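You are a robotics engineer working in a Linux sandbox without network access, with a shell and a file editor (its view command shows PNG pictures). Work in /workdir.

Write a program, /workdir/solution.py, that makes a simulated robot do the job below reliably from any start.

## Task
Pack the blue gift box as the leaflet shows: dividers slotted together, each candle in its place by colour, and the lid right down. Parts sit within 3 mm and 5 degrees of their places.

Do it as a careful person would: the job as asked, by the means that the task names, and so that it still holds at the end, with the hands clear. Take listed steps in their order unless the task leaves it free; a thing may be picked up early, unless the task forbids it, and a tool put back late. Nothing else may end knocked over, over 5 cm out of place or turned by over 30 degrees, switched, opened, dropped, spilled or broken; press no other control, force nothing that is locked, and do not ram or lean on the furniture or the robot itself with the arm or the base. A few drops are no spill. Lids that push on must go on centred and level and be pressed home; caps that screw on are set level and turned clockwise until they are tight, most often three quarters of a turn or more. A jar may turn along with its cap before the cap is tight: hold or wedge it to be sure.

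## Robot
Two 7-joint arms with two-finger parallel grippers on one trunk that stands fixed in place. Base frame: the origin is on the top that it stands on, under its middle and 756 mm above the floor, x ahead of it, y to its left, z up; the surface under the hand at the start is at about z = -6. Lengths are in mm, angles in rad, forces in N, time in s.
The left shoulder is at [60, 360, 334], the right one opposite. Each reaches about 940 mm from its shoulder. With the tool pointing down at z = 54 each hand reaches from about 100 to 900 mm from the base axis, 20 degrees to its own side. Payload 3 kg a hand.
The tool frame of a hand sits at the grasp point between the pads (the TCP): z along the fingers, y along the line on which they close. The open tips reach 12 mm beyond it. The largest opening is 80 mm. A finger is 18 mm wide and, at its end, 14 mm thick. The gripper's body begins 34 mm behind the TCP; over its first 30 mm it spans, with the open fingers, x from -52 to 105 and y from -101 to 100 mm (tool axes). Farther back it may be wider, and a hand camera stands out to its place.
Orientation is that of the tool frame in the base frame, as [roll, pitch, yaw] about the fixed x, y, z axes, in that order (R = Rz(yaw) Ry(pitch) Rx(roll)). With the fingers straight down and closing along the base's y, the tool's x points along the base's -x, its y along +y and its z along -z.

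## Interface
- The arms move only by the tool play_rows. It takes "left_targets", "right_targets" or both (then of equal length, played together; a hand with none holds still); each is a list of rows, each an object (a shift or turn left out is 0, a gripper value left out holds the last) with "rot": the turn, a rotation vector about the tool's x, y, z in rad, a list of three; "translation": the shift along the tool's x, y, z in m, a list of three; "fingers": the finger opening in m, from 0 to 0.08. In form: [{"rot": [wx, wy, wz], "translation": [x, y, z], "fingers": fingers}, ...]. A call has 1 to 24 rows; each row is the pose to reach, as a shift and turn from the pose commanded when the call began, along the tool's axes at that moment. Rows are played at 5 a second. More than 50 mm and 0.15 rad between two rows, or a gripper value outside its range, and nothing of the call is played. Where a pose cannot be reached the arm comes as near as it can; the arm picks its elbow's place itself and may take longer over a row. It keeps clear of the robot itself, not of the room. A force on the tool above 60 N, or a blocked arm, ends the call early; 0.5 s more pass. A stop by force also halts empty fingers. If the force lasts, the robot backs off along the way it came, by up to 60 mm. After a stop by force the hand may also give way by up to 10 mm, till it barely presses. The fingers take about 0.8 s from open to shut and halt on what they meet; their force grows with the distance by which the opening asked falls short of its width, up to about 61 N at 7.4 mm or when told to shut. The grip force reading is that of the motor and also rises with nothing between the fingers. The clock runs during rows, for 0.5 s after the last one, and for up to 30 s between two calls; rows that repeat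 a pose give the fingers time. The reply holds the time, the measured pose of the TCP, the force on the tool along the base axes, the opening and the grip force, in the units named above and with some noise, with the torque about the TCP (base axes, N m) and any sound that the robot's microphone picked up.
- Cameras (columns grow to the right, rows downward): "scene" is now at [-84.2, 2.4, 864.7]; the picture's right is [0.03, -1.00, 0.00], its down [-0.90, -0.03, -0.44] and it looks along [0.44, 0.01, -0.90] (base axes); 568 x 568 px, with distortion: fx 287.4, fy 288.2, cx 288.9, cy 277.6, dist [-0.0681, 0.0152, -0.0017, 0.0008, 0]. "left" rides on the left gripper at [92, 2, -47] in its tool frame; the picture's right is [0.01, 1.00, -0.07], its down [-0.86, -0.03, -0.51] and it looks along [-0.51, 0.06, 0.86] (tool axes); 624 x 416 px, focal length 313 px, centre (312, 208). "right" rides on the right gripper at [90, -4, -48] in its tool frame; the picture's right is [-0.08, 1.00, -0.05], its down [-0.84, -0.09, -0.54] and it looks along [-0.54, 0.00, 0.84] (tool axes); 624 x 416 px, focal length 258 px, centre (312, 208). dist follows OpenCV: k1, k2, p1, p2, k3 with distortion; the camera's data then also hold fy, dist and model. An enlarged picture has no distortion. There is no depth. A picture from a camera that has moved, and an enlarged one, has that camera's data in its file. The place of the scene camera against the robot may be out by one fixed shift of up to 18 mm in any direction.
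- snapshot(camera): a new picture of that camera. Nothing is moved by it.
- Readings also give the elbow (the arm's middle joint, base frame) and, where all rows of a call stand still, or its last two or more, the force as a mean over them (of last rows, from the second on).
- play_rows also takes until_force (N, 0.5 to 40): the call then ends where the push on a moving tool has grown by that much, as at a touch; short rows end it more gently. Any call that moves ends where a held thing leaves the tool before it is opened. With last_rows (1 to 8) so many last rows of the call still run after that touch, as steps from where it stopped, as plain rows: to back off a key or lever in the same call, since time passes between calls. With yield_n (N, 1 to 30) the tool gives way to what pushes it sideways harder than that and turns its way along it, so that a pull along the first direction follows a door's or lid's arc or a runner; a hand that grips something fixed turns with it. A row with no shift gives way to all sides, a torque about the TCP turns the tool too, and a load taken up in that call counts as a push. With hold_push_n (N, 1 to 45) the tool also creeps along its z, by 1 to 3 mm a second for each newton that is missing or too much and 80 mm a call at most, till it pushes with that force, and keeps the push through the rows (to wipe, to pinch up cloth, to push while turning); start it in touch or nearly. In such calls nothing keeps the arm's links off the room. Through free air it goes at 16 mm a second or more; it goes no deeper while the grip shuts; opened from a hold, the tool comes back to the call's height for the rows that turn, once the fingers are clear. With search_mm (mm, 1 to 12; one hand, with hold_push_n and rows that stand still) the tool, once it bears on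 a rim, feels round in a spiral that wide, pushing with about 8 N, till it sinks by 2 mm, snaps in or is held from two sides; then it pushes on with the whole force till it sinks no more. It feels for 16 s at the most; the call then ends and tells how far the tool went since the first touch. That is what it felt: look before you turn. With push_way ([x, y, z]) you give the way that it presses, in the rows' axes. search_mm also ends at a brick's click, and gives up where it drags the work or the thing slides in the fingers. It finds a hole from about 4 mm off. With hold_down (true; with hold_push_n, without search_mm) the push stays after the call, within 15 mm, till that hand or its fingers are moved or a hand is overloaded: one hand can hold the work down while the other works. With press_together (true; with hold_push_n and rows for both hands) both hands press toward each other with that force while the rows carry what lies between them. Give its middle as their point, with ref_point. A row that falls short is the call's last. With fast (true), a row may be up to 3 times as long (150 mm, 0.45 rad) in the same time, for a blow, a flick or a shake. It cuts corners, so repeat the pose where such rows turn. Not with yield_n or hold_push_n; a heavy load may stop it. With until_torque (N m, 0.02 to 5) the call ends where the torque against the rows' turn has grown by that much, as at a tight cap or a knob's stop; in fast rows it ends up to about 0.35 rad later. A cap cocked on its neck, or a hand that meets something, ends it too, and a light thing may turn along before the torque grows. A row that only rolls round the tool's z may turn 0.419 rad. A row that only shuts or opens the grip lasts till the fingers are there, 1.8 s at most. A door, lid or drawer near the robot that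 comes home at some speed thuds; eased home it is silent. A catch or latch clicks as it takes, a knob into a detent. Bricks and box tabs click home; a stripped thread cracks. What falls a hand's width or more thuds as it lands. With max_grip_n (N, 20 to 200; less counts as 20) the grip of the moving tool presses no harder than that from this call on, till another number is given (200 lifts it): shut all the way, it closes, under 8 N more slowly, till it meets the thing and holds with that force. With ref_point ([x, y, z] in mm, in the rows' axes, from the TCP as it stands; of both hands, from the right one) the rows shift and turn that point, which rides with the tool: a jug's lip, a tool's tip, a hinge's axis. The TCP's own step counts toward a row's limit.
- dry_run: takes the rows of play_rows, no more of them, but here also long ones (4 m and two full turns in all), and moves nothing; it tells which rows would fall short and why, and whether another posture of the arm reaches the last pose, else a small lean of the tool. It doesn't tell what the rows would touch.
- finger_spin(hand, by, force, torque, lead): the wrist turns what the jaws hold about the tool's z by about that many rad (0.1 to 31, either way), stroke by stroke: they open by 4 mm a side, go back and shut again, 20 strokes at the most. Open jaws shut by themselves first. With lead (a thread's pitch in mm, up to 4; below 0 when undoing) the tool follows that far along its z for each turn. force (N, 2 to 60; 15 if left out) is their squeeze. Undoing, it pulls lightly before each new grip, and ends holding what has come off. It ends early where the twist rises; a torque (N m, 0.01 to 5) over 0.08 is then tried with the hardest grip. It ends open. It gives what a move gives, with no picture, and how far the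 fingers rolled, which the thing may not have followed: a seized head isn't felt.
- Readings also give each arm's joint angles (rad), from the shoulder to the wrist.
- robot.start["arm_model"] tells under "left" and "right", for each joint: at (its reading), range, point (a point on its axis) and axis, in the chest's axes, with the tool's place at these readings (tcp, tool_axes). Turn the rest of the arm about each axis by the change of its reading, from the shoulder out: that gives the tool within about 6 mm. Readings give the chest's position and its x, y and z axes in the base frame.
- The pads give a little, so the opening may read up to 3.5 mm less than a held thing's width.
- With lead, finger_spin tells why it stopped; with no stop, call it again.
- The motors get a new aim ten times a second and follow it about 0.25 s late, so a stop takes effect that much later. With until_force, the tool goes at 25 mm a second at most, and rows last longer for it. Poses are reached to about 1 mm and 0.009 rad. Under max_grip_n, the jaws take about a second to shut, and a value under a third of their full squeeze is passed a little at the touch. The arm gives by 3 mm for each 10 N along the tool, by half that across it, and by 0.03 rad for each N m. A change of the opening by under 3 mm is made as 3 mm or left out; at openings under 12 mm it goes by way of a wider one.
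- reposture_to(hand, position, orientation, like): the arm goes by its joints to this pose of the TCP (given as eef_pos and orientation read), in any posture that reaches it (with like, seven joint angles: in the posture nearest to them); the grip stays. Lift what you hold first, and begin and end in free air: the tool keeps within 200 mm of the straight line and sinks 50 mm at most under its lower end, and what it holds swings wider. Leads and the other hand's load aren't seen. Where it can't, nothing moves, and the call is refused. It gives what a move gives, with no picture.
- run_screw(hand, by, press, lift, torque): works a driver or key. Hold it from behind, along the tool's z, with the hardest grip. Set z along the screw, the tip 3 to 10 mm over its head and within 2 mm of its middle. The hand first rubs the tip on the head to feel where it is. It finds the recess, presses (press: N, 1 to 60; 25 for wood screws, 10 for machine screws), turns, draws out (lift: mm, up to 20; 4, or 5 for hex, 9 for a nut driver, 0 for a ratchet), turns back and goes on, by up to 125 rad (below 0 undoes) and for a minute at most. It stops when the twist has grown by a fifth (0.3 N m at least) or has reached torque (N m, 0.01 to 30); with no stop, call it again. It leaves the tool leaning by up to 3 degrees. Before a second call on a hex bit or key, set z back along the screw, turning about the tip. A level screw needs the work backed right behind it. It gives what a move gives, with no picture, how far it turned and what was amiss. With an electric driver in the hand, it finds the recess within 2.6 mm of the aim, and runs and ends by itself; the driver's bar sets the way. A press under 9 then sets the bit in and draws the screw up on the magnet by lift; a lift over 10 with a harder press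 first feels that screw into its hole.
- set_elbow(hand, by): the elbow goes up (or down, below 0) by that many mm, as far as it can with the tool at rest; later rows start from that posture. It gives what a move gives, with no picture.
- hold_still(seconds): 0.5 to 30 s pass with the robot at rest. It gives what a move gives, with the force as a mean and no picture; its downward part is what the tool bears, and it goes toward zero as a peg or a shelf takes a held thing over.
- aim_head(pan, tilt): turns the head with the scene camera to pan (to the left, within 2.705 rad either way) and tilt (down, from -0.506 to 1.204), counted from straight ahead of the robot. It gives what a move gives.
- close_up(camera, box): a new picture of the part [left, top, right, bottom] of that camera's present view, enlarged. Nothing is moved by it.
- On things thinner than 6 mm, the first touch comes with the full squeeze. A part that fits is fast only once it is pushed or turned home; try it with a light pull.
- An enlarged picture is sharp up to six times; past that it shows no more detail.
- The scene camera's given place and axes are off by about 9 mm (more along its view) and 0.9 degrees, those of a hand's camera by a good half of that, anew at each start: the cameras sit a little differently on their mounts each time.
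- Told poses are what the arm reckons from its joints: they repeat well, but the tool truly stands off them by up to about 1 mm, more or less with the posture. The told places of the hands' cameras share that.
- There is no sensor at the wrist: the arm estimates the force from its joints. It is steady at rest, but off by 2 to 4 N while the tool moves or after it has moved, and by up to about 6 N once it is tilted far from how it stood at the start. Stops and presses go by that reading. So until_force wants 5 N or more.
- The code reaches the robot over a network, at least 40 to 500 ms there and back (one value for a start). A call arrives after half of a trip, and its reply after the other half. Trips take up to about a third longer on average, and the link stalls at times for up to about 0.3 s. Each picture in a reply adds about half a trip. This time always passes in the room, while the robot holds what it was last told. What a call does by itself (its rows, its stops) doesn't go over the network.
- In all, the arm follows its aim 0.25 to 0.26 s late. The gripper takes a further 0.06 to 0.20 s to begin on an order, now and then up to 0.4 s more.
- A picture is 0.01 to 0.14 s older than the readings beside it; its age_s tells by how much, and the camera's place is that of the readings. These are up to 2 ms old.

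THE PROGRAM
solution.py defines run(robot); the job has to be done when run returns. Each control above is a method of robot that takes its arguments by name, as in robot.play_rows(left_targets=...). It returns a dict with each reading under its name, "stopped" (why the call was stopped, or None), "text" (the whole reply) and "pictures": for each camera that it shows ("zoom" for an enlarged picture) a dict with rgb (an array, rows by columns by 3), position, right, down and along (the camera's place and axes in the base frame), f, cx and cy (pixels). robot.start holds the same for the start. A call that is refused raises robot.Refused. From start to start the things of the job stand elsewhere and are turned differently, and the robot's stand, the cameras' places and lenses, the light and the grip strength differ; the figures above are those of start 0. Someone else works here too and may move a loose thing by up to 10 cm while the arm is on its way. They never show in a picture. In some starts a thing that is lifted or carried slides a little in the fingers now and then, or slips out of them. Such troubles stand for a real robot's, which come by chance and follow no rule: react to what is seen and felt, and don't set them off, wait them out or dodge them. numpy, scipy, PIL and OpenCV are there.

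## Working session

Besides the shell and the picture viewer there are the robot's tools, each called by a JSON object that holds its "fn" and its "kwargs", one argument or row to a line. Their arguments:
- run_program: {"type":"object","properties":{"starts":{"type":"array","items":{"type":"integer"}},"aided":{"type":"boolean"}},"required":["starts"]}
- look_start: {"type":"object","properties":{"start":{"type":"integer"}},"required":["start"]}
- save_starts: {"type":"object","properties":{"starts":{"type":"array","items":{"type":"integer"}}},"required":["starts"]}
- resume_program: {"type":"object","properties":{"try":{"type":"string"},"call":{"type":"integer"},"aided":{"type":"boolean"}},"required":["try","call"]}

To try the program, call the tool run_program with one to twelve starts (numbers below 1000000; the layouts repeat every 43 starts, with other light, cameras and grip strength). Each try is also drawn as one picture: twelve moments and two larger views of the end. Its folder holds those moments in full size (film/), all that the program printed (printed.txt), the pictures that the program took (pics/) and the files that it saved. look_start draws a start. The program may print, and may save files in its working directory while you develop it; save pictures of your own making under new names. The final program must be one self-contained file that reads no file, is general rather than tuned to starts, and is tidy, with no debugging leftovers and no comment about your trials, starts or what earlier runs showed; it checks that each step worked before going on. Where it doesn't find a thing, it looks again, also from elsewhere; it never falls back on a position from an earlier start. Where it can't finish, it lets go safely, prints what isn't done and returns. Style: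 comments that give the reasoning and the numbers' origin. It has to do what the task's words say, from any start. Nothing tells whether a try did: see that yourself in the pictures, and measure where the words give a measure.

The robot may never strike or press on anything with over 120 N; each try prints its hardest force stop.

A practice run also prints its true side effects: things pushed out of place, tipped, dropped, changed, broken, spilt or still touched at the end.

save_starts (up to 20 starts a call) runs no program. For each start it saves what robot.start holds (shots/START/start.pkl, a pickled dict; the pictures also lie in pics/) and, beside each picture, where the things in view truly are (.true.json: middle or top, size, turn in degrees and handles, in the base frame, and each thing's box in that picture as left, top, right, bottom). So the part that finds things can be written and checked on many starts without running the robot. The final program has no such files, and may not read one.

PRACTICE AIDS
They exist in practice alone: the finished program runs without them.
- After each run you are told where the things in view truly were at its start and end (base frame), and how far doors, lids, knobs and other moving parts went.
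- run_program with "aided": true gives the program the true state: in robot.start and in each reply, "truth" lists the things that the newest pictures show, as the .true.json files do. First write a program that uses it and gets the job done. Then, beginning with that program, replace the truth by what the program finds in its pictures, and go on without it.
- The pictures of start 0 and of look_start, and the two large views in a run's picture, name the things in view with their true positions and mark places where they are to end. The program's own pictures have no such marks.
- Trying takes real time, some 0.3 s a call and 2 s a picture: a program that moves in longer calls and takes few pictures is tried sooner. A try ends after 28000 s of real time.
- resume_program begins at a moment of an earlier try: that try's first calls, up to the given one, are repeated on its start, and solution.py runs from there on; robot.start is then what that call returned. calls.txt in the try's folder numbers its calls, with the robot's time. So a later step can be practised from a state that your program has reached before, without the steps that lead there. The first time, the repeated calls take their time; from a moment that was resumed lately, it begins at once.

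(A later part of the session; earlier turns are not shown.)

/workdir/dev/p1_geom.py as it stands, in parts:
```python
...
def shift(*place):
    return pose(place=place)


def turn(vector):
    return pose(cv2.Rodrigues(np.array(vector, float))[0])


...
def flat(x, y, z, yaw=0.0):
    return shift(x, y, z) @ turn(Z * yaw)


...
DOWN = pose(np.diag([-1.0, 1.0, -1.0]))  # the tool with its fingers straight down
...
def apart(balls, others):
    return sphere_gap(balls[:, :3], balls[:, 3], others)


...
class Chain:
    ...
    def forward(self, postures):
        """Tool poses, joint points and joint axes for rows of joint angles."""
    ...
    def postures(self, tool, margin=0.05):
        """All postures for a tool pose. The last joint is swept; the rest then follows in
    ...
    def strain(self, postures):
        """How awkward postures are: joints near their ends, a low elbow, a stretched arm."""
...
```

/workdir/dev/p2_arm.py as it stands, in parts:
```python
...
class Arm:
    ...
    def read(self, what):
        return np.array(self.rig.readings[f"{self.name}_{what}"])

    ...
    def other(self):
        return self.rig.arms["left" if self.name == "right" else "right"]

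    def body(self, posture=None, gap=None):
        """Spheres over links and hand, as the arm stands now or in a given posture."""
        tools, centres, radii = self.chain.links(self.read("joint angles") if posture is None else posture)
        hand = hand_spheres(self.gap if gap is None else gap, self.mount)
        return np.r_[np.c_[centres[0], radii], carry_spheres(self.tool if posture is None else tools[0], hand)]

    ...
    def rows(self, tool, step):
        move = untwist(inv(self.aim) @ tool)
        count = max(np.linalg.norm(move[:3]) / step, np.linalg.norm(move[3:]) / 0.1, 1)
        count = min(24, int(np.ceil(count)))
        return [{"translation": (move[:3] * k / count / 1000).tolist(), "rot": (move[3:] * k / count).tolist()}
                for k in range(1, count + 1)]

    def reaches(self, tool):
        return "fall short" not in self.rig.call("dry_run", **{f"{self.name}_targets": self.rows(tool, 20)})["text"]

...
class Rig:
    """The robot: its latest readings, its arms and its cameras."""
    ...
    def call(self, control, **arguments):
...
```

```bash
cd /workdir && cat > /tmp/t.py <<'E'

np.set_printoptions(precision=2,suppress=True,linewidth=200)
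def run(robot):
    s=robot.start
    s['pictures']={c:robot.snapshot(camera=c)['pictures'][c] for c in ('left','right','scene')}
    rig=Rig(robot); L,R=rig.arms['left'],rig.arms['right']
    def t(name,a,T,q=None):
        if q is None:
            Q=a.chain.postures(T); Q=Q[abs(Q[:,4])<1.5]; q=Q[a.chain.strain(Q).argmin()]
        g=apart(a.body(q),a.other.body())
        try: r=rig.call('reposture_to',hand=a.name,position=T[:3,3].tolist(),orientation=Rotation.from_matrix(T[:3,:3]).as_euler('xyz').tolist(),like=list(q)); a.aim=T; print(name,'ok gap %.0f'%g,a.read('joint angles'),r['stopped']); return True
        except Trouble as e: print(name,'REF gap %.0f'%g,q)
    G=flat(414,16,115,-1.57+np.pi)@DOWN
    t('goal',L,G)
    t('rpark',R,flat(400,-450,330,0)@DOWN)
    if not t('goal',L,G):
        Q=L.chain.postures(G); q1=Q[L.chain.strain(Q).argmin()]
        P=np.linspace(L.read('joint angles'),q1,8); print(L.chain.forward(P)[0][:,:3,3].round())
        t('goal high',L,shift(0,100,200)@G)
    # hand-over geometry: how near may the hands come?
    C=np.array([330,0,220.])
    TL=shift(*C)@turn(X*-.785)@turn(Z*1.57)@DOWN; TR=shift(*C)@turn(X*.785)@turn(Z*1.57)@DOWN
    print(TL[:3,:3],TR[:3,:3])
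    t('R',R,TR@shift(0,0,-6)); 
    for d in (260,200,160,130,110):
        if not t('L%d'%d,L,TL@shift(0,0,-d)): break
    for d in (130,110,90,70):
        print(d,L.reaches(TL@shift(0,0,-d)))
    for d in (50,35): print(d,rig.call('dry_run',left_targets=L.rows(TL@shift(0,0,-d),20))['text'][:300])
E
cat dev/p1_geom.py dev/p2_arm.py /tmp/t.py > solution.py
```

```text
(no output)
```

{"fn": "resume_program", "kwargs": {
  "try": "010_start3",
  "call": 59
}}

```text
start 3: the program ran to its end; ended at 103 s after 15 calls; force stops 0; side effects: gift long is still touched; picture: runs/012_start3/film.png
truly, at the start (base frame, mm): gift box middle [414.0, 16.0, 8.0], turned -94.0 degrees; long divider middle [285.0, 322.0, 20.0], turned 90.0 degrees; short divider middle [329.0, 322.0, 20.0], turned 90.0 degrees; short divider middle [373.0, 322.0, 20.0], turned 90.0 degrees; purple votive middle [402.0, 215.0, 30.0], turned -38.0 degrees; cream votive middle [349.0, 445.0, 30.0], turned 84.0 degrees; yellow votive middle [274.0, -362.0, 30.0], turned -151.0 degrees; yellow votive middle [213.0, -148.0, 19.0], turned 110.0 degrees; cream votive middle [213.0, -227.0, 19.0], turned -63.0 degrees; purple votive middle [434.0, 423.0, 30.0], turned 147.0 degrees; gift box lid middle [454.0, -239.0, 33.0], turned -74.0 degrees; gift box leaflet middle [657.0, -286.0, 123.0], turned -86.0 degrees; yellow t-shirt middle [630.0, 114.0, 37.0], its own corners (two of the hem, then the upper outer ends) [[530.0, 149.0, -8.0], [562.0, 133.0, -8.0], [536.0, 68.0, 21.0], [537.0, 82.0, -5.0]], the middle of its top edge [690.0, 97.0, 69.0], 12% lying open; lid board middle [390.0, -261.0, -4.0], turned -89.0 degrees; divider board middle [368.0, 322.0,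 2.0], turned -90.0 degrees
truly, at the end (base frame, mm): gift box middle [414.0, 16.0, 8.0], turned -94.0 degrees; long divider middle [285.0, 323.0, 103.0], turned 90.0 degrees; short divider middle [329.0, 322.0, 20.0], turned 90.0 degrees; short divider middle [373.0, 322.0, 20.0], turned 90.0 degrees; purple votive middle [402.0, 215.0, 30.0], turned -38.0 degrees; cream votive middle [349.0, 445.0, 30.0], turned 84.0 degrees; yellow votive middle [274.0, -362.0, 30.0], turned -151.0 degrees; yellow votive middle [213.0, -148.0, 19.0], turned 110.0 degrees; cream votive middle [213.0, -227.0, 19.0], turned -63.0 degrees; purple votive middle [434.0, 423.0, 30.0], turned 147.0 degrees; gift box lid middle [454.0, -239.0, 33.0], turned -74.0 degrees; divider board middle [368.0, 322.0, 2.0], turned -90.0 degrees; lid board middle [390.0, -261.0, -4.0], turned -89.0 degrees; yellow t-shirt middle [630.0, 114.0, 37.0], its own corners (two of the hem, then the upper outer ends) [[530.0, 149.0, -8.0], [562.0, 133.0, -8.0], [536.0, 68.0, 21.0], [537.0, 82.0, -5.0]], the middle of its top edge [690.0, 97.0, 69.0], 12% lying open
goal REF gap -19 [ 1.86  0.48 -1.03  2.38  0.73  0.64  1.83]
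rpark ok gap 470 [-0.27 -0.62  0.01  2.66  0.01  1.1  -0.26] None
goal REF gap 224 [ 1.86  0.48 -1.03  2.38  0.73  0.64  1.83]
[[285. 323. 115.]
 [364. 261. 105.]
 [431. 221.  97.]
 [477. 197.  91.]
 [498. 176.  89.]
 [493. 146.  92.]
 [465.  94. 100.]
 [414.  16. 115.]]
goal high REF gap 308 [-0.31 -0.51  0.85  2.46  0.43  1.08  1.83]
[[-0.   -1.    0.  ]
 [-0.71  0.   -0.71]
 [ 0.71 -0.   -0.71]] [[-0.   -1.    0.  ]
 [-0.71  0.    0.71]
 [-0.71  0.   -0.71]]
R ok gap 211 [ 1.82 -0.35 -0.9   2.71  1.47  0.21 -2.11] None
L260 REF gap 168 [ 0.01 -0.94  0.13  2.79  0.92  1.33  1.41]
130 True
110 True
90 True
70 True
50 every row is in reach
35 every row is in reach
```

```bash
cd /workdir && python3 - <<'E'
s=open('/tmp/t.py').read()
old=s[s.index("    t('goal',L,G)\n"):s.index("    # hand-over")]
s=s.replace(old,'''    t('rpark',R,flat(400,-450,330,0)@DOWN)
    Q=L.chain.postures(G); q1=Q[L.chain.strain(Q).argmin()]; q0=L.read('joint angles')
    for n in (8,3,2,1):
        for q in np.linspace(q0,q1,n+1)[1:]: t('step%d'%n,L,L.chain.forward(q)[0][0],q)
        q0,q1=q1,q0
    for q in np.linspace(L.read('joint angles'),Q[L.chain.strain(Q).argmin()],4)[1:]: t('back',L,L.chain.forward(q)[0][0],q)
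    t('lpark',L,flat(400,450,330,0)@DOWN)
''').replace("    print(TL[:3,:3],TR[:3,:3])\n","")
open('/tmp/t.py','w').write(s)
E
cat dev/p1_geom.py dev/p2_arm.py /tmp/t.py > solution.py
```

```text
(no output)
```

{"fn": "resume_program", "kwargs": {
  "try": "010_start3",
  "call": 59
}}

```text
start 3: the program ran to its end; ended at 140 s after 34 calls; force stops 0; side effects: gift long is still touched; picture: runs/013_start3/film.png
truly, at the start (base frame, mm): gift box middle [414.0, 16.0, 8.0], turned -94.0 degrees; long divider middle [285.0, 322.0, 20.0], turned 90.0 degrees; short divider middle [329.0, 322.0, 20.0], turned 90.0 degrees; short divider middle [373.0, 322.0, 20.0], turned 90.0 degrees; purple votive middle [402.0, 215.0, 30.0], turned -38.0 degrees; cream votive middle [349.0, 445.0, 30.0], turned 84.0 degrees; yellow votive middle [274.0, -362.0, 30.0], turned -151.0 degrees; yellow votive middle [213.0, -148.0, 19.0], turned 110.0 degrees; cream votive middle [213.0, -227.0, 19.0], turned -63.0 degrees; purple votive middle [434.0, 423.0, 30.0], turned 147.0 degrees; gift box lid middle [454.0, -239.0, 33.0], turned -74.0 degrees; gift box leaflet middle [657.0, -286.0, 123.0], turned -86.0 degrees; yellow t-shirt middle [630.0, 114.0, 37.0], its own corners (two of the hem, then the upper outer ends) [[530.0, 149.0, -8.0], [562.0, 133.0, -8.0], [536.0, 68.0, 21.0], [537.0, 82.0, -5.0]], the middle of its top edge [690.0, 97.0, 69.0], 12% lying open; lid board middle [390.0, -261.0, -4.0], turned -89.0 degrees; divider board middle [368.0, 322.0, 2.0], turned -90.0 degrees
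truly, at the end (base frame, mm): gift box middle [414.0, 16.0, 8.0], turned -94.0 degrees; long divider middle [330.0, 72.0, 288.0], turned 90.0 degrees; short divider middle [329.0, 322.0, 20.0], turned 90.0 degrees; short divider middle [373.0, 322.0, 20.0], turned 90.0 degrees; purple votive middle [402.0, 215.0, 30.0], turned -38.0 degrees; cream votive middle [349.0, 445.0, 30.0], turned 84.0 degrees; yellow votive middle [274.0, -362.0, 30.0], turned -151.0 degrees; yellow votive middle [213.0, -148.0, 19.0], turned 110.0 degrees; cream votive middle [213.0, -227.0, 19.0], turned -63.0 degrees; purple votive middle [434.0, 423.0, 30.0], turned 147.0 degrees; gift box lid middle [454.0, -239.0, 33.0], turned -74.0 degrees; lid board middle [390.0, -261.0, -4.0], turned -89.0 degrees; yellow t-shirt middle [630.0, 114.0, 37.0], its own corners (two of the hem, then the upper outer ends) [[530.0, 149.0, -8.0], [562.0, 133.0, -8.0], [536.0, 68.0, 21.0], [537.0, 82.0, -5.0]], the middle of its top edge [690.0, 97.0, 69.0], 12% lying open; divider board middle [368.0, 322.0, 2.0], turned -90.0 degrees
rpark ok gap 470 [-0.27 -0.62  0.01  2.66  0.01  1.1  -0.27] None
step8 ok gap 469 [-0.12  0.12  0.07  2.7  -2.28 -0.27 -1.66] None
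step8 ok gap 472 [ 0.29  0.16 -0.23  2.67 -1.78 -0.15 -1.24] None
step8 ok gap 463 [ 0.51  0.21 -0.32  2.62 -1.39 -0.01 -0.7 ] None
step8 ok gap 429 [ 0.82  0.27 -0.5   2.57 -0.95  0.11 -0.2 ] None
step8 ok gap 392 [ 1.03  0.32 -0.59  2.52 -0.56  0.25  0.33] None
step8 ok gap 336 [ 1.31  0.37 -0.74  2.47 -0.13  0.38  0.83] None
step8 ok gap 278 [ 1.58  0.42 -0.88  2.42  0.28  0.5   1.34] None
step8 ok gap 224 [ 1.9   0.51 -1.06  2.37  0.77  0.66  1.8 ] None
step3 ok gap 376 [ 1.13  0.33 -0.64  2.5  -0.41  0.29  0.48] None
step3 ok gap 473 [ 0.5   0.2  -0.35  2.64 -1.49 -0.07 -0.9 ] None
step3 REF gap 470 [-0.24  0.06  0.05  2.76 -2.64 -0.41 -2.24]
step2 ok gap 429 [ 0.82  0.27 -0.5   2.57 -0.95  0.11 -0.21] None
step2 ok gap 224 [ 1.88  0.5  -1.05  2.37  0.76  0.65  1.81] None
step1 REF gap 470 [-0.24  0.06  0.05  2.76 -2.64 -0.41 -2.24]
back ok gap 223 [ 1.88  0.5  -1.05  2.37  0.76  0.65  1.81] None
back ok gap 224 [ 1.87  0.49 -1.04  2.38  0.75  0.64  1.82] None
back ok gap 224 [ 1.89  0.51 -1.06  2.37  0.77  0.65  1.81] None
lpark ok gap 435 [-0.27 -0.61  0.01  2.66  0.    1.1  -0.26] None
R ok gap 303 [ 1.81 -0.34 -0.89  2.71  1.47  0.21 -2.1 ] None
L260 ok gap 167 [ 0.02 -0.94  0.12  2.78  0.91  1.33  1.42] None
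L200 ok gap 118 [ 0.26 -0.85  0.12  2.86  0.98  1.07  1.44] None
L160 ok gap 90 [ 0.37 -0.76  0.14  2.88  1.07  0.92  1.41] None
L130 ok gap 72 [ 0.49 -0.67  0.12  2.88  1.13  0.79  1.38] None
L110 ok gap 60 [ 0.58 -0.6   0.09  2.87  1.18  0.7   1.35] None
130 True
110 True
90 True
70 True
50 every row is in reach
35 every row is in reach
```

```bash
cd /workdir && ls && cat mk.sh && wc -l dev/*.py && cat dev/p1_geom.py dev/p2_arm.py
```

```text
dev
m.png
m2.png
mk.sh
mont.py
pics
runs
shots
show_truth.py
solution.py
start0
truth_all.txt
#!/bin/sh
cd /workdir; cat dev/p1_geom.py dev/p2_arm.py dev/p3_sight.py dev/p4_parts.py dev/p5_bench.py dev/p6_job.py $1 > solution.py; python3 -c "import ast;ast.parse(open('solution.py').read())"; wc -l solution.py
   58 dev/collect.py
   62 dev/dbg.py
   43 dev/kin0.py
   27 dev/off.py
  213 dev/p1_geom.py
  217 dev/p2_arm.py
  285 dev/p3_sight.py
  159 dev/p4_parts.py
  255 dev/p5_bench.py
  306 dev/p6_job.py
   21 dev/replay.py
   21 dev/t1.py
   20 dev/t2.py
   23 dev/t3.py
   40 dev/t4.py
   25 dev/t5.py
   20 dev/t6.py
   16 dev/t7.py
 1811 total
import collections
import contextlib
import functools
import itertools

import cv2
import numpy as np
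from scipy import ndimage
from scipy.spatial.transform import Rotation

HANDS = ("left", "right")
X, Y, Z = np.eye(3)


class Trouble(Exception):
    """A step did not work; its caller may look again and try anew."""


class Blocked(Trouble):
    """An arm has no free way to where it should go."""


# ---------------------------------------------------------------- geometry
# Poses are 4 x 4 matrices, lengths are in mm. A solid is convex and is kept as its planes
# (rows n, d with n.p + d > 0 outside), which serves both for clearance and for sight lines.

def unit(v):
    v = np.asarray(v, float)
    return v / (np.linalg.norm(v, axis=-1, keepdims=True) + 1e-12)


def pose(turn_matrix=np.eye(3), place=(0, 0, 0)):
    out = np.eye(4)
    out[:3, :3], out[:3, 3] = turn_matrix, place
    return out


def shift(*place):
    return pose(place=place)


def turn(vector):
    return pose(cv2.Rodrigues(np.array(vector, float))[0])


def twist(six):
    """The pose made of a shift (first three) and a rotation vector (last three)."""
    return shift(*six[:3]) @ turn(six[3:])


def untwist(frame):
    return np.r_[frame[:3, 3], Rotation.from_matrix(frame[:3, :3]).as_rotvec()]


def inv(frame):
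    return pose(frame[:3, :3].T, -frame[:3, :3].T @ frame[:3, 3])


def carry(frame, points):
    return np.asarray(points, float) @ frame[:3, :3].T + frame[:3, 3]


def about(point, move):
    """A move whose turn goes about a point instead of the origin."""
    return shift(*point) @ move @ shift(*-point)


def flat(x, y, z, yaw=0.0):
    return shift(x, y, z) @ turn(Z * yaw)


def yaw_of(frame):
    return np.arctan2(frame[1, 0], frame[0, 0])


DOWN = pose(np.diag([-1.0, 1.0, -1.0]))  # the tool with its fingers straight down


def block(low, high):
    return np.r_[np.c_[np.eye(3), -np.array(high, float)], np.c_[-np.eye(3), low]]


def drum(radius, bottom, top):
    a = np.arange(16) * np.pi / 8
    return np.r_[np.c_[np.cos(a), np.sin(a), 0 * a, 0 * a - radius],
                 [[0, 0, 1, -top], [0, 0, -1, bottom]]]


def moved(frame, solids):
    back = inv(frame)
    return [planes @ back for planes in solids]


def clearance(centres, radii, solids):
    """The least gap between spheres (..., n, 3) and solids; it errs low beside an edge."""
    gap = np.full(centres.shape[:-1], 1e3)
    for planes in solids:
        gap = np.minimum(gap, (centres @ planes[:, :3].T + planes[:, 3]).max(-1))
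    return (gap - radii).min(-1)


def sphere_gap(centres, radii, others):
    """The least gap between spheres (..., n, 3) and other spheres (rows x, y, z, r)."""
    spans = np.linalg.norm(centres[..., None, :] - others[:, :3], axis=-1)
    return (spans - others[:, 3] - radii[:, None]).min((-1, -2))


def apart(balls, others):
    return sphere_gap(balls[:, :3], balls[:, 3], others)


def spheres(xs, ys, zs, radius):
    return np.array([(*p, radius) for p in itertools.product(xs, ys, zs)], float)


def carry_spheres(frame, balls):
    return np.c_[carry(frame, balls[:, :3]), balls[:, 3]]


# -------------------------------------------------------------- kinematics

def spin(axis, angles):
    return Rotation.from_rotvec(np.outer(angles, axis)).as_matrix()


def apply(turns, vectors):
    return (turns @ vectors[..., None])[..., 0]


def angle_about(axis, u, v):
    """The turn about the axis that brings u nearest to v."""
    return np.arctan2(np.cross(u, v) @ axis, (u * v).sum(-1) - (u @ axis) * (v @ axis))


def two_angles(first, second, u, v, branch):
    """Turns about two crossing axes that take u to v (Paden and Kahan's second problem)."""
    c, normal = first @ second, np.cross(first, second)
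    a = (v @ first - c * (u @ second)) / (1 - c * c)
    b = (u @ second - c * (v @ first)) / (1 - c * c)
    rest = ((v * v).sum(-1) - a * a - b * b - 2 * a * b * c) / (1 - c * c)
    via = np.outer(a, first) + np.outer(b, second) + np.outer(branch * np.sqrt(abs(rest)), normal)
    return angle_about(first, via, v), angle_about(second, u, via), rest > 0


class Chain:
    """One arm's joints, from the arm model that the robot gives at the start."""

    def __init__(self, model, chest):
        self.at = np.array(model["at"])
        self.low, self.high = np.array(model["range"]).T
        self.point = carry(chest, model["point"])
        self.axis = unit(np.array(model["axis"]) @ chest[:3, :3].T)
        axes = Rotation.from_matrix(np.array(model["tool_axes"]).T).as_matrix()
        self.tool = chest @ pose(axes, model["tcp"])

    def forward(self, postures):
        """Tool poses, joint points and joint axes for rows of joint angles."""
        change = np.atleast_2d(postures) - self.at
        link = np.tile(np.eye(4), (len(change), 1, 1))
        points, axes = [], []
        for point, axis, angles in zip(self.point, self.axis, change.T):
            points.append(link[:, :3, :3] @ point + link[:, :3, 3])
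            axes.append(link[:, :3, :3] @ axis)
            link[:, :3, :3] = link[:, :3, :3] @ spin(axis, angles)
            link[:, :3, 3] = points[-1] - link[:, :3, :3] @ point
        return link @ self.tool, points, axes

    def postures(self, tool, margin=0.05):
        """All postures for a tool pose. The last joint is swept; the rest then follows in
        closed form, as three axes meet in the shoulder and two in the wrist."""
        a, (shoulder, elbow, wrist, flange) = self.axis, self.point[[0, 3, 4, 6]]
        sweep = np.arange(self.low[6] + margin, self.high[6] - margin, 0.03) - self.at[6]
        q7, wrist_branch, shoulder_branch = (g.ravel() for g in np.meshgrid(sweep, [-1, 1], [-1, 1]))
        whole = tool @ inv(self.tool)
        link6 = whole[:3, :3] @ spin(a[6], -q7)
        reach = carry(whole, flange) + link6 @ (wrist - flange) - shoulder
        upper, fore = np.linalg.norm(shoulder - elbow), np.linalg.norm(wrist - elbow)
        bend = (upper ** 2 + fore ** 2 - (reach ** 2).sum(1)) / (2 * upper * fore)
        folded = angle_about(a[3], wrist - elbow, shoulder - elbow)
        q4 = folded - np.sign(folded) * np.arccos(np.clip(bend, -1, 1))
        q5, q6, wrist_ok = two_angles(a[4], a[5], apply(link6.transpose(0, 2, 1), -reach),
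                                      spin(a[3], -q4) @ (shoulder - elbow) + elbow - wrist, wrist_branch)
        link3 = link6 @ spin(a[5], -q6) @ spin(a[4], -q5) @ spin(a[3], -q4)
        q1, q2, shoulder_ok = two_angles(a[0], a[1], a[2], link3 @ a[2], shoulder_branch)
        q3 = angle_about(a[2], a[1], spin(a[1], -q2) @ spin(a[0], -q1) @ link3 @ a[1])
        q = (np.c_[q1, q2, q3, q4, q5, q6, q7] + self.at - self.low) % (2 * np.pi) + self.low
        inside = ((q > self.low + margin - 1e-6) & (q < self.high - margin)).all(1)
        return q[inside & wrist_ok & shoulder_ok & (abs(bend) < 0.99)]

    def strain(self, postures):
        """How awkward postures are: joints near their ends, a low elbow, a stretched arm."""
        room = np.minimum(postures - self.low, self.high - postures)
        _, points, axes = self.forward(postures)
        stretch = np.linalg.norm(points[4] - points[0], axis=1) / self.length()
        return (3 * np.exp(-room / 0.15).sum(1) + 4 * axes[3][:, 2] ** 2
                + 0.3 * postures[:, 2] ** 2 + 3 * np.exp((stretch - 1) / 0.02)
                + 5 * (points[3][:, 2] < points[0][:, 2]))

    def length(self):
        shoulder, elbow, wrist = self.point[[0, 3, 4]]
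        return np.linalg.norm(shoulder - elbow) + np.linalg.norm(wrist - elbow)

    def links(self, postures):
        """Tool poses, and spheres (centres, radii) that cover the arm from shoulder to wrist.
        The links are about 120 mm thick in the pictures, and twice that across the joints."""
        tools, p, a = self.forward(postures)
        along = a[4] * ((p[3] - p[4]) * a[4]).sum(1, keepdims=True)
        balls = [(p[0] + side * 65 * a[1], 62) for side in (-1, 0, 1)]
        balls += [(p[0] + t * (p[2] - p[0]), 62) for t in (0.25, 0.5, 0.75)]
        balls += [(p[3] + side * 50 * a[3], 62) for side in (-1, 1)]
        balls += [(p[4] + t * along, 58) for t in (1, 0.8, 0.6, 0.4, 0.2, 0)]
        balls += [(p[4] + t * along + side * 75 * a[5], 50) for side in (-1, 1) for t in (0, 0.25)]
        return tools, np.stack([b[0] for b in balls], 1), np.array([b[1] for b in balls], float)


# ------------------------------------------------------------------ motion

POLE = np.r_[spheres([-20], [0], range(0, 900, 60), 50), spheres([40], [0], [0], 40)]  # carries the head


def hand_spheres(gap, mount):
    """Spheres over fingers, gripper body, camera and flange, in the tool frame. The sizes are
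    those of the robot's description; the body's slim waist is measured from pictures."""
    inner = gap / 2
    both = lambda *ys: [side * (inner + y) for side in (-1, 1) for y in ys]
    camera = mount[:3, 3] - 14 * mount[:3, 2]
    return np.r_[spheres([-6, 0, 6], both(3, 11), [-3, 9], 3.3),
                 spheres([-4, 4], both(15), [-14], 6), spheres([-4, 4], both(18), [-26], 7),
                 spheres([0], np.linspace(-82, 82, 11), [-55], 22),
                 spheres([0], np.linspace(-72, 72, 5), [-76], 32),
                 spheres([-41], [-7, 7], [-48, -64], 13),
                 [(*camera, 25), (60, 0, -75, 18), (0, 0, -130, 50), (0, 0, -180, 55), (0, 0, -235, 55)],
                 spheres([0], [-55, 55], [-128], 35)]


class Arm:
    """One arm: its readings, its camera's mount, and moves that keep clear of known things."""

    def __init__(self, rig, name):
        self.rig, self.name = rig, name
        start = rig.readings
        self.side = 1 if name == "left" else -1
        self.chain = Chain(start["arm_model"][name],
                           pose(np.array(start["chest axes"]).T, start["chest position"]))
        self.aim = self.tool
        self.mount = inv(self.tool) @ told_pose(start["pictures"][name])
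        self.load = np.zeros((0, 4))  # spheres over what the hand carries
        x, y, _ = self.chain.point[0]
        self.column = np.r_[spheres([x], [y], range(70, 300, 35), 60), spheres([x - 20, x - 80], [y], [10], 92)]

    def read(self, what):
        return np.array(self.rig.readings[f"{self.name}_{what}"])

    @property
    def tool(self):
        return pose(Rotation.from_euler("xyz", self.read("orientation")).as_matrix(), self.read("eef_pos"))

    @property
    def gap(self):
        return float(self.read("finger_gap"))

    @property
    def other(self):
        return self.rig.arms["left" if self.name == "right" else "right"]

    def body(self, posture=None, gap=None):
        """Spheres over links and hand, as the arm stands now or in a given posture."""
        tools, centres, radii = self.chain.links(self.read("joint angles") if posture is None else posture)
        hand = hand_spheres(self.gap if gap is None else gap, self.mount)
        return np.r_[np.c_[centres[0], radii], carry_spheres(self.tool if posture is None else tools[0], hand)]

    def looking(self, point, yaw, distance, tilt=0.0):
        """The tool pose that has a point in the middle of the hand camera's picture."""
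        attitude = turn(Z * yaw) @ DOWN @ turn(Y * tilt)
        return shift(*(point - carry(attitude @ self.mount, [0, 0, distance]))) @ attitude

    def hand_room(self, tool, solids, gap):
        """The hand's clearance at a tool pose, from things and from the robot's fixed parts."""
        balls = carry_spheres(tool, hand_spheres(gap, self.mount))
        fixed = np.r_[POLE, self.column, self.other.column]
        return min(clearance(balls[:, :3], balls[:, 3], solids), apart(balls, fixed) - 12)

    def link_room(self, postures, solids, beside=None):
        """The links' clearance from things, from the robot itself and from `beside` (spheres)."""
        tools, centres, radii = self.chain.links(postures)
        fixed = np.r_[POLE, self.other.column] if beside is None else np.r_[POLE, self.other.column, beside]
        room = np.minimum(clearance(centres, radii, solids), sphere_gap(centres, radii, fixed) - 10)
        bulk = hand_spheres(0, self.mount)
        bulk = bulk[bulk[:, 3] > 24]
        hand = np.einsum("nij,kj->nki", tools[:, :3, :3], bulk[:, :3]) + tools[:, None, :3, 3]
        spans = np.linalg.norm(hand[:, :, None] - centres[:, None, :6], axis=-1)  # shoulder and upper arm
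        return np.minimum(room, (spans - bulk[:, 3:] - radii[:6]).min((1, 2)))

    def plan(self, tools, solids, start=None, beside=None):
        """(cost, posture) for the first tool pose, such that the others follow without a change
        of posture; the cost is infinite where there is none."""
        start = self.read("joint angles") if start is None else start
        postures = costs = None
        for tool in tools[::-1]:
            options = self.chain.postures(tool)
            if len(options):
                options = options[self.link_room(options, solids, beside) > 12]
            if not len(options):
                return np.inf, None
            strain = self.chain.strain(options)
            if postures is not None:
                jump = np.linalg.norm(options[:, None] - postures, axis=-1)
                strain = np.maximum(strain, (costs + np.where(jump < 1.2, 2 * jump ** 2, np.inf)).min(1))
            postures, costs = options, strain
        costs = costs + 0.25 * np.linalg.norm(postures - start, axis=1)
        return costs.min(), postures[costs.argmin()]

    def route(self, goal, solids):
        """Closely spaced postures from here to the goal: straight through joint space where
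        that is free, else by the shortest of many random detours."""
        start, hand = self.read("joint angles"), np.r_[hand_spheres(self.gap, self.mount), self.load]
        beside = np.r_[self.other.body(), carry_spheres(self.other.tool, self.other.load)]
        fixed = np.r_[POLE, self.column, self.other.column, beside]
        if apart(self.body(goal), beside) < 12:
            raise Blocked(f"the {self.other.name} arm is in the way")

        def room(postures):
            tools = self.chain.forward(postures)[0]
            centres = np.einsum("nij,kj->nki", tools[:, :3, :3], hand[:, :3]) + tools[:, None, :3, 3]
            return np.min([self.link_room(postures, solids, beside), sphere_gap(centres, hand[:, 3], fixed) - 5,
                           clearance(centres, hand[:, 3], solids)], axis=0)

        ends = np.minimum(room(np.array([start, goal])), 20) - 2
        random = np.random.default_rng(0)
        thirds = np.linspace(start, goal, 4)[1:3]
        bends = random.normal(size=(400, 1, 7)) + 0.5 * random.normal(size=(400, 2, 7))
        detours = np.clip(thirds + bends * np.linspace(0, 0.7, 400)[:, None, None],
                          self.chain.low + 0.06, self.chain.high - 0.06)
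        for vias in detours:
            knots = [start, *vias, goal]
            path = np.vstack([np.linspace(a, b, 2 + int(abs(b - a).max() / 0.08))
                              for a, b in zip(knots, knots[1:])])
            # 18 mm are kept, except close to an end that is itself tighter.
            near = np.linalg.norm(path[:, None] - [start, goal], axis=-1)
            needed = np.minimum(18, (ends + 15 * near).min(1))
            if (room(path[::4]) > needed[::4]).all() and (room(path) > needed).all():
                return path
        raise Blocked(f"no free way for the {self.name} arm")

    def travel(self, tool, posture, solids):
        """Goes through free air by the joints, in legs so short that the robot's own way
        between their ends is the one that was checked."""
        path = self.route(posture, solids)
        tools = self.chain.forward(path)[0]
        tools[-1] = tool
        places = tools[:, :3, 3]

        def off_chord(points):
            return np.linalg.norm(np.cross(points - points[0], unit(points[-1] - points[0])), axis=1).max()

        def one_leg(i, j):
            steps = path[i:j + 1] - path[i]
            bent = np.linalg.norm(steps - np.outer(steps @ unit(steps[-1]), unit(steps[-1])), axis=1).max()
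            sinks = min(places[i, 2], places[j, 2]) - places[i:j + 1, 2].min()
            return bent < 0.01 and sinks < 30 and off_chord(places[i:j + 1]) < 140

        i = 0
        while i < len(path) - 1:
            i = next((j for j in range(len(path) - 1, i, -1) if one_leg(i, j)), i + 1)
            reply = self.rig.call("reposture_to", hand=self.name, position=places[i].tolist(),
                                  orientation=Rotation.from_matrix(tools[i, :3, :3]).as_euler("xyz").tolist(),
                                  like=path[i].tolist())
            self.aim = self.tool if reply["stopped"] else tools[i]
            if reply["stopped"]:
                raise Trouble(f"the {self.name} arm was stopped: {reply['stopped']}")

    def rows(self, tool, step):
        move = untwist(inv(self.aim) @ tool)
        count = max(np.linalg.norm(move[:3]) / step, np.linalg.norm(move[3:]) / 0.1, 1)
        count = min(24, int(np.ceil(count)))
        return [{"translation": (move[:3] * k / count / 1000).tolist(), "rot": (move[3:] * k / count).tolist()}
                for k in range(1, count + 1)]

    def reaches(self, tool):
        return "fall short" not in self.rig.call("dry_run", **{f"{self.name}_targets": self.rows(tool, 20)})["text"]

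    def line(self, tool, step=20, **options):
        """A straight move of `step` mm a row. Returns why it stopped early, or None."""
        stopped = self.rig.call("play_rows", **{f"{self.name}_targets": self.rows(tool, step)}, **options)["stopped"]
        self.aim = self.tool if stopped else tool
        return stopped

    def settle(self, tool):
        """Comes down onto a pose until the readings agree with it. The joints stick by about
        0.5 mm against the way they last went, so each try ends going down, as the next move will."""
        aim = tool
        for _ in range(4):
            self.glide(shift(0, 0, 8) @ aim)
            self.glide(aim, 3)
            miss = untwist(inv(self.tool) @ tool)
            if np.linalg.norm((tool - self.tool)[:2, 3]) < 0.25 and np.linalg.norm(miss[3:]) < 0.004:
                break
            aim = tool @ inv(self.tool) @ aim

    def glide(self, tool, step=20):
        """A straight move through what should be free air."""
        stopped = self.line(tool, step)
        if stopped:
            raise Trouble(f"the {self.name} arm was stopped: {stopped}")

    def fingers(self, gap, **options):
        self.rig.call("play_rows", **{f"{self.name}_targets": [{"fingers": gap / 1000}] * 2}, **options)


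class Rig:
    """The robot: its latest readings, its arms and its cameras."""

    def __init__(self, robot):
        self.robot = robot
        self.readings = dict(robot.start)
        self.lenses = dict(robot.start["pictures"])
        self.arms = {name: Arm(self, name) for name in HANDS}

    def call(self, control, **arguments):
        try:
            reply = getattr(self.robot, control)(**arguments)
        except self.robot.Refused as refusal:
            raise Trouble(f"{control} was refused: {refusal}") from refusal
        self.readings.update(reply)
        return reply


def told_pose(picture):
    axes = np.array([picture["right"], picture["down"], picture["along"]]).T
    return pose(Rotation.from_matrix(axes).as_matrix(), picture["position"])
```

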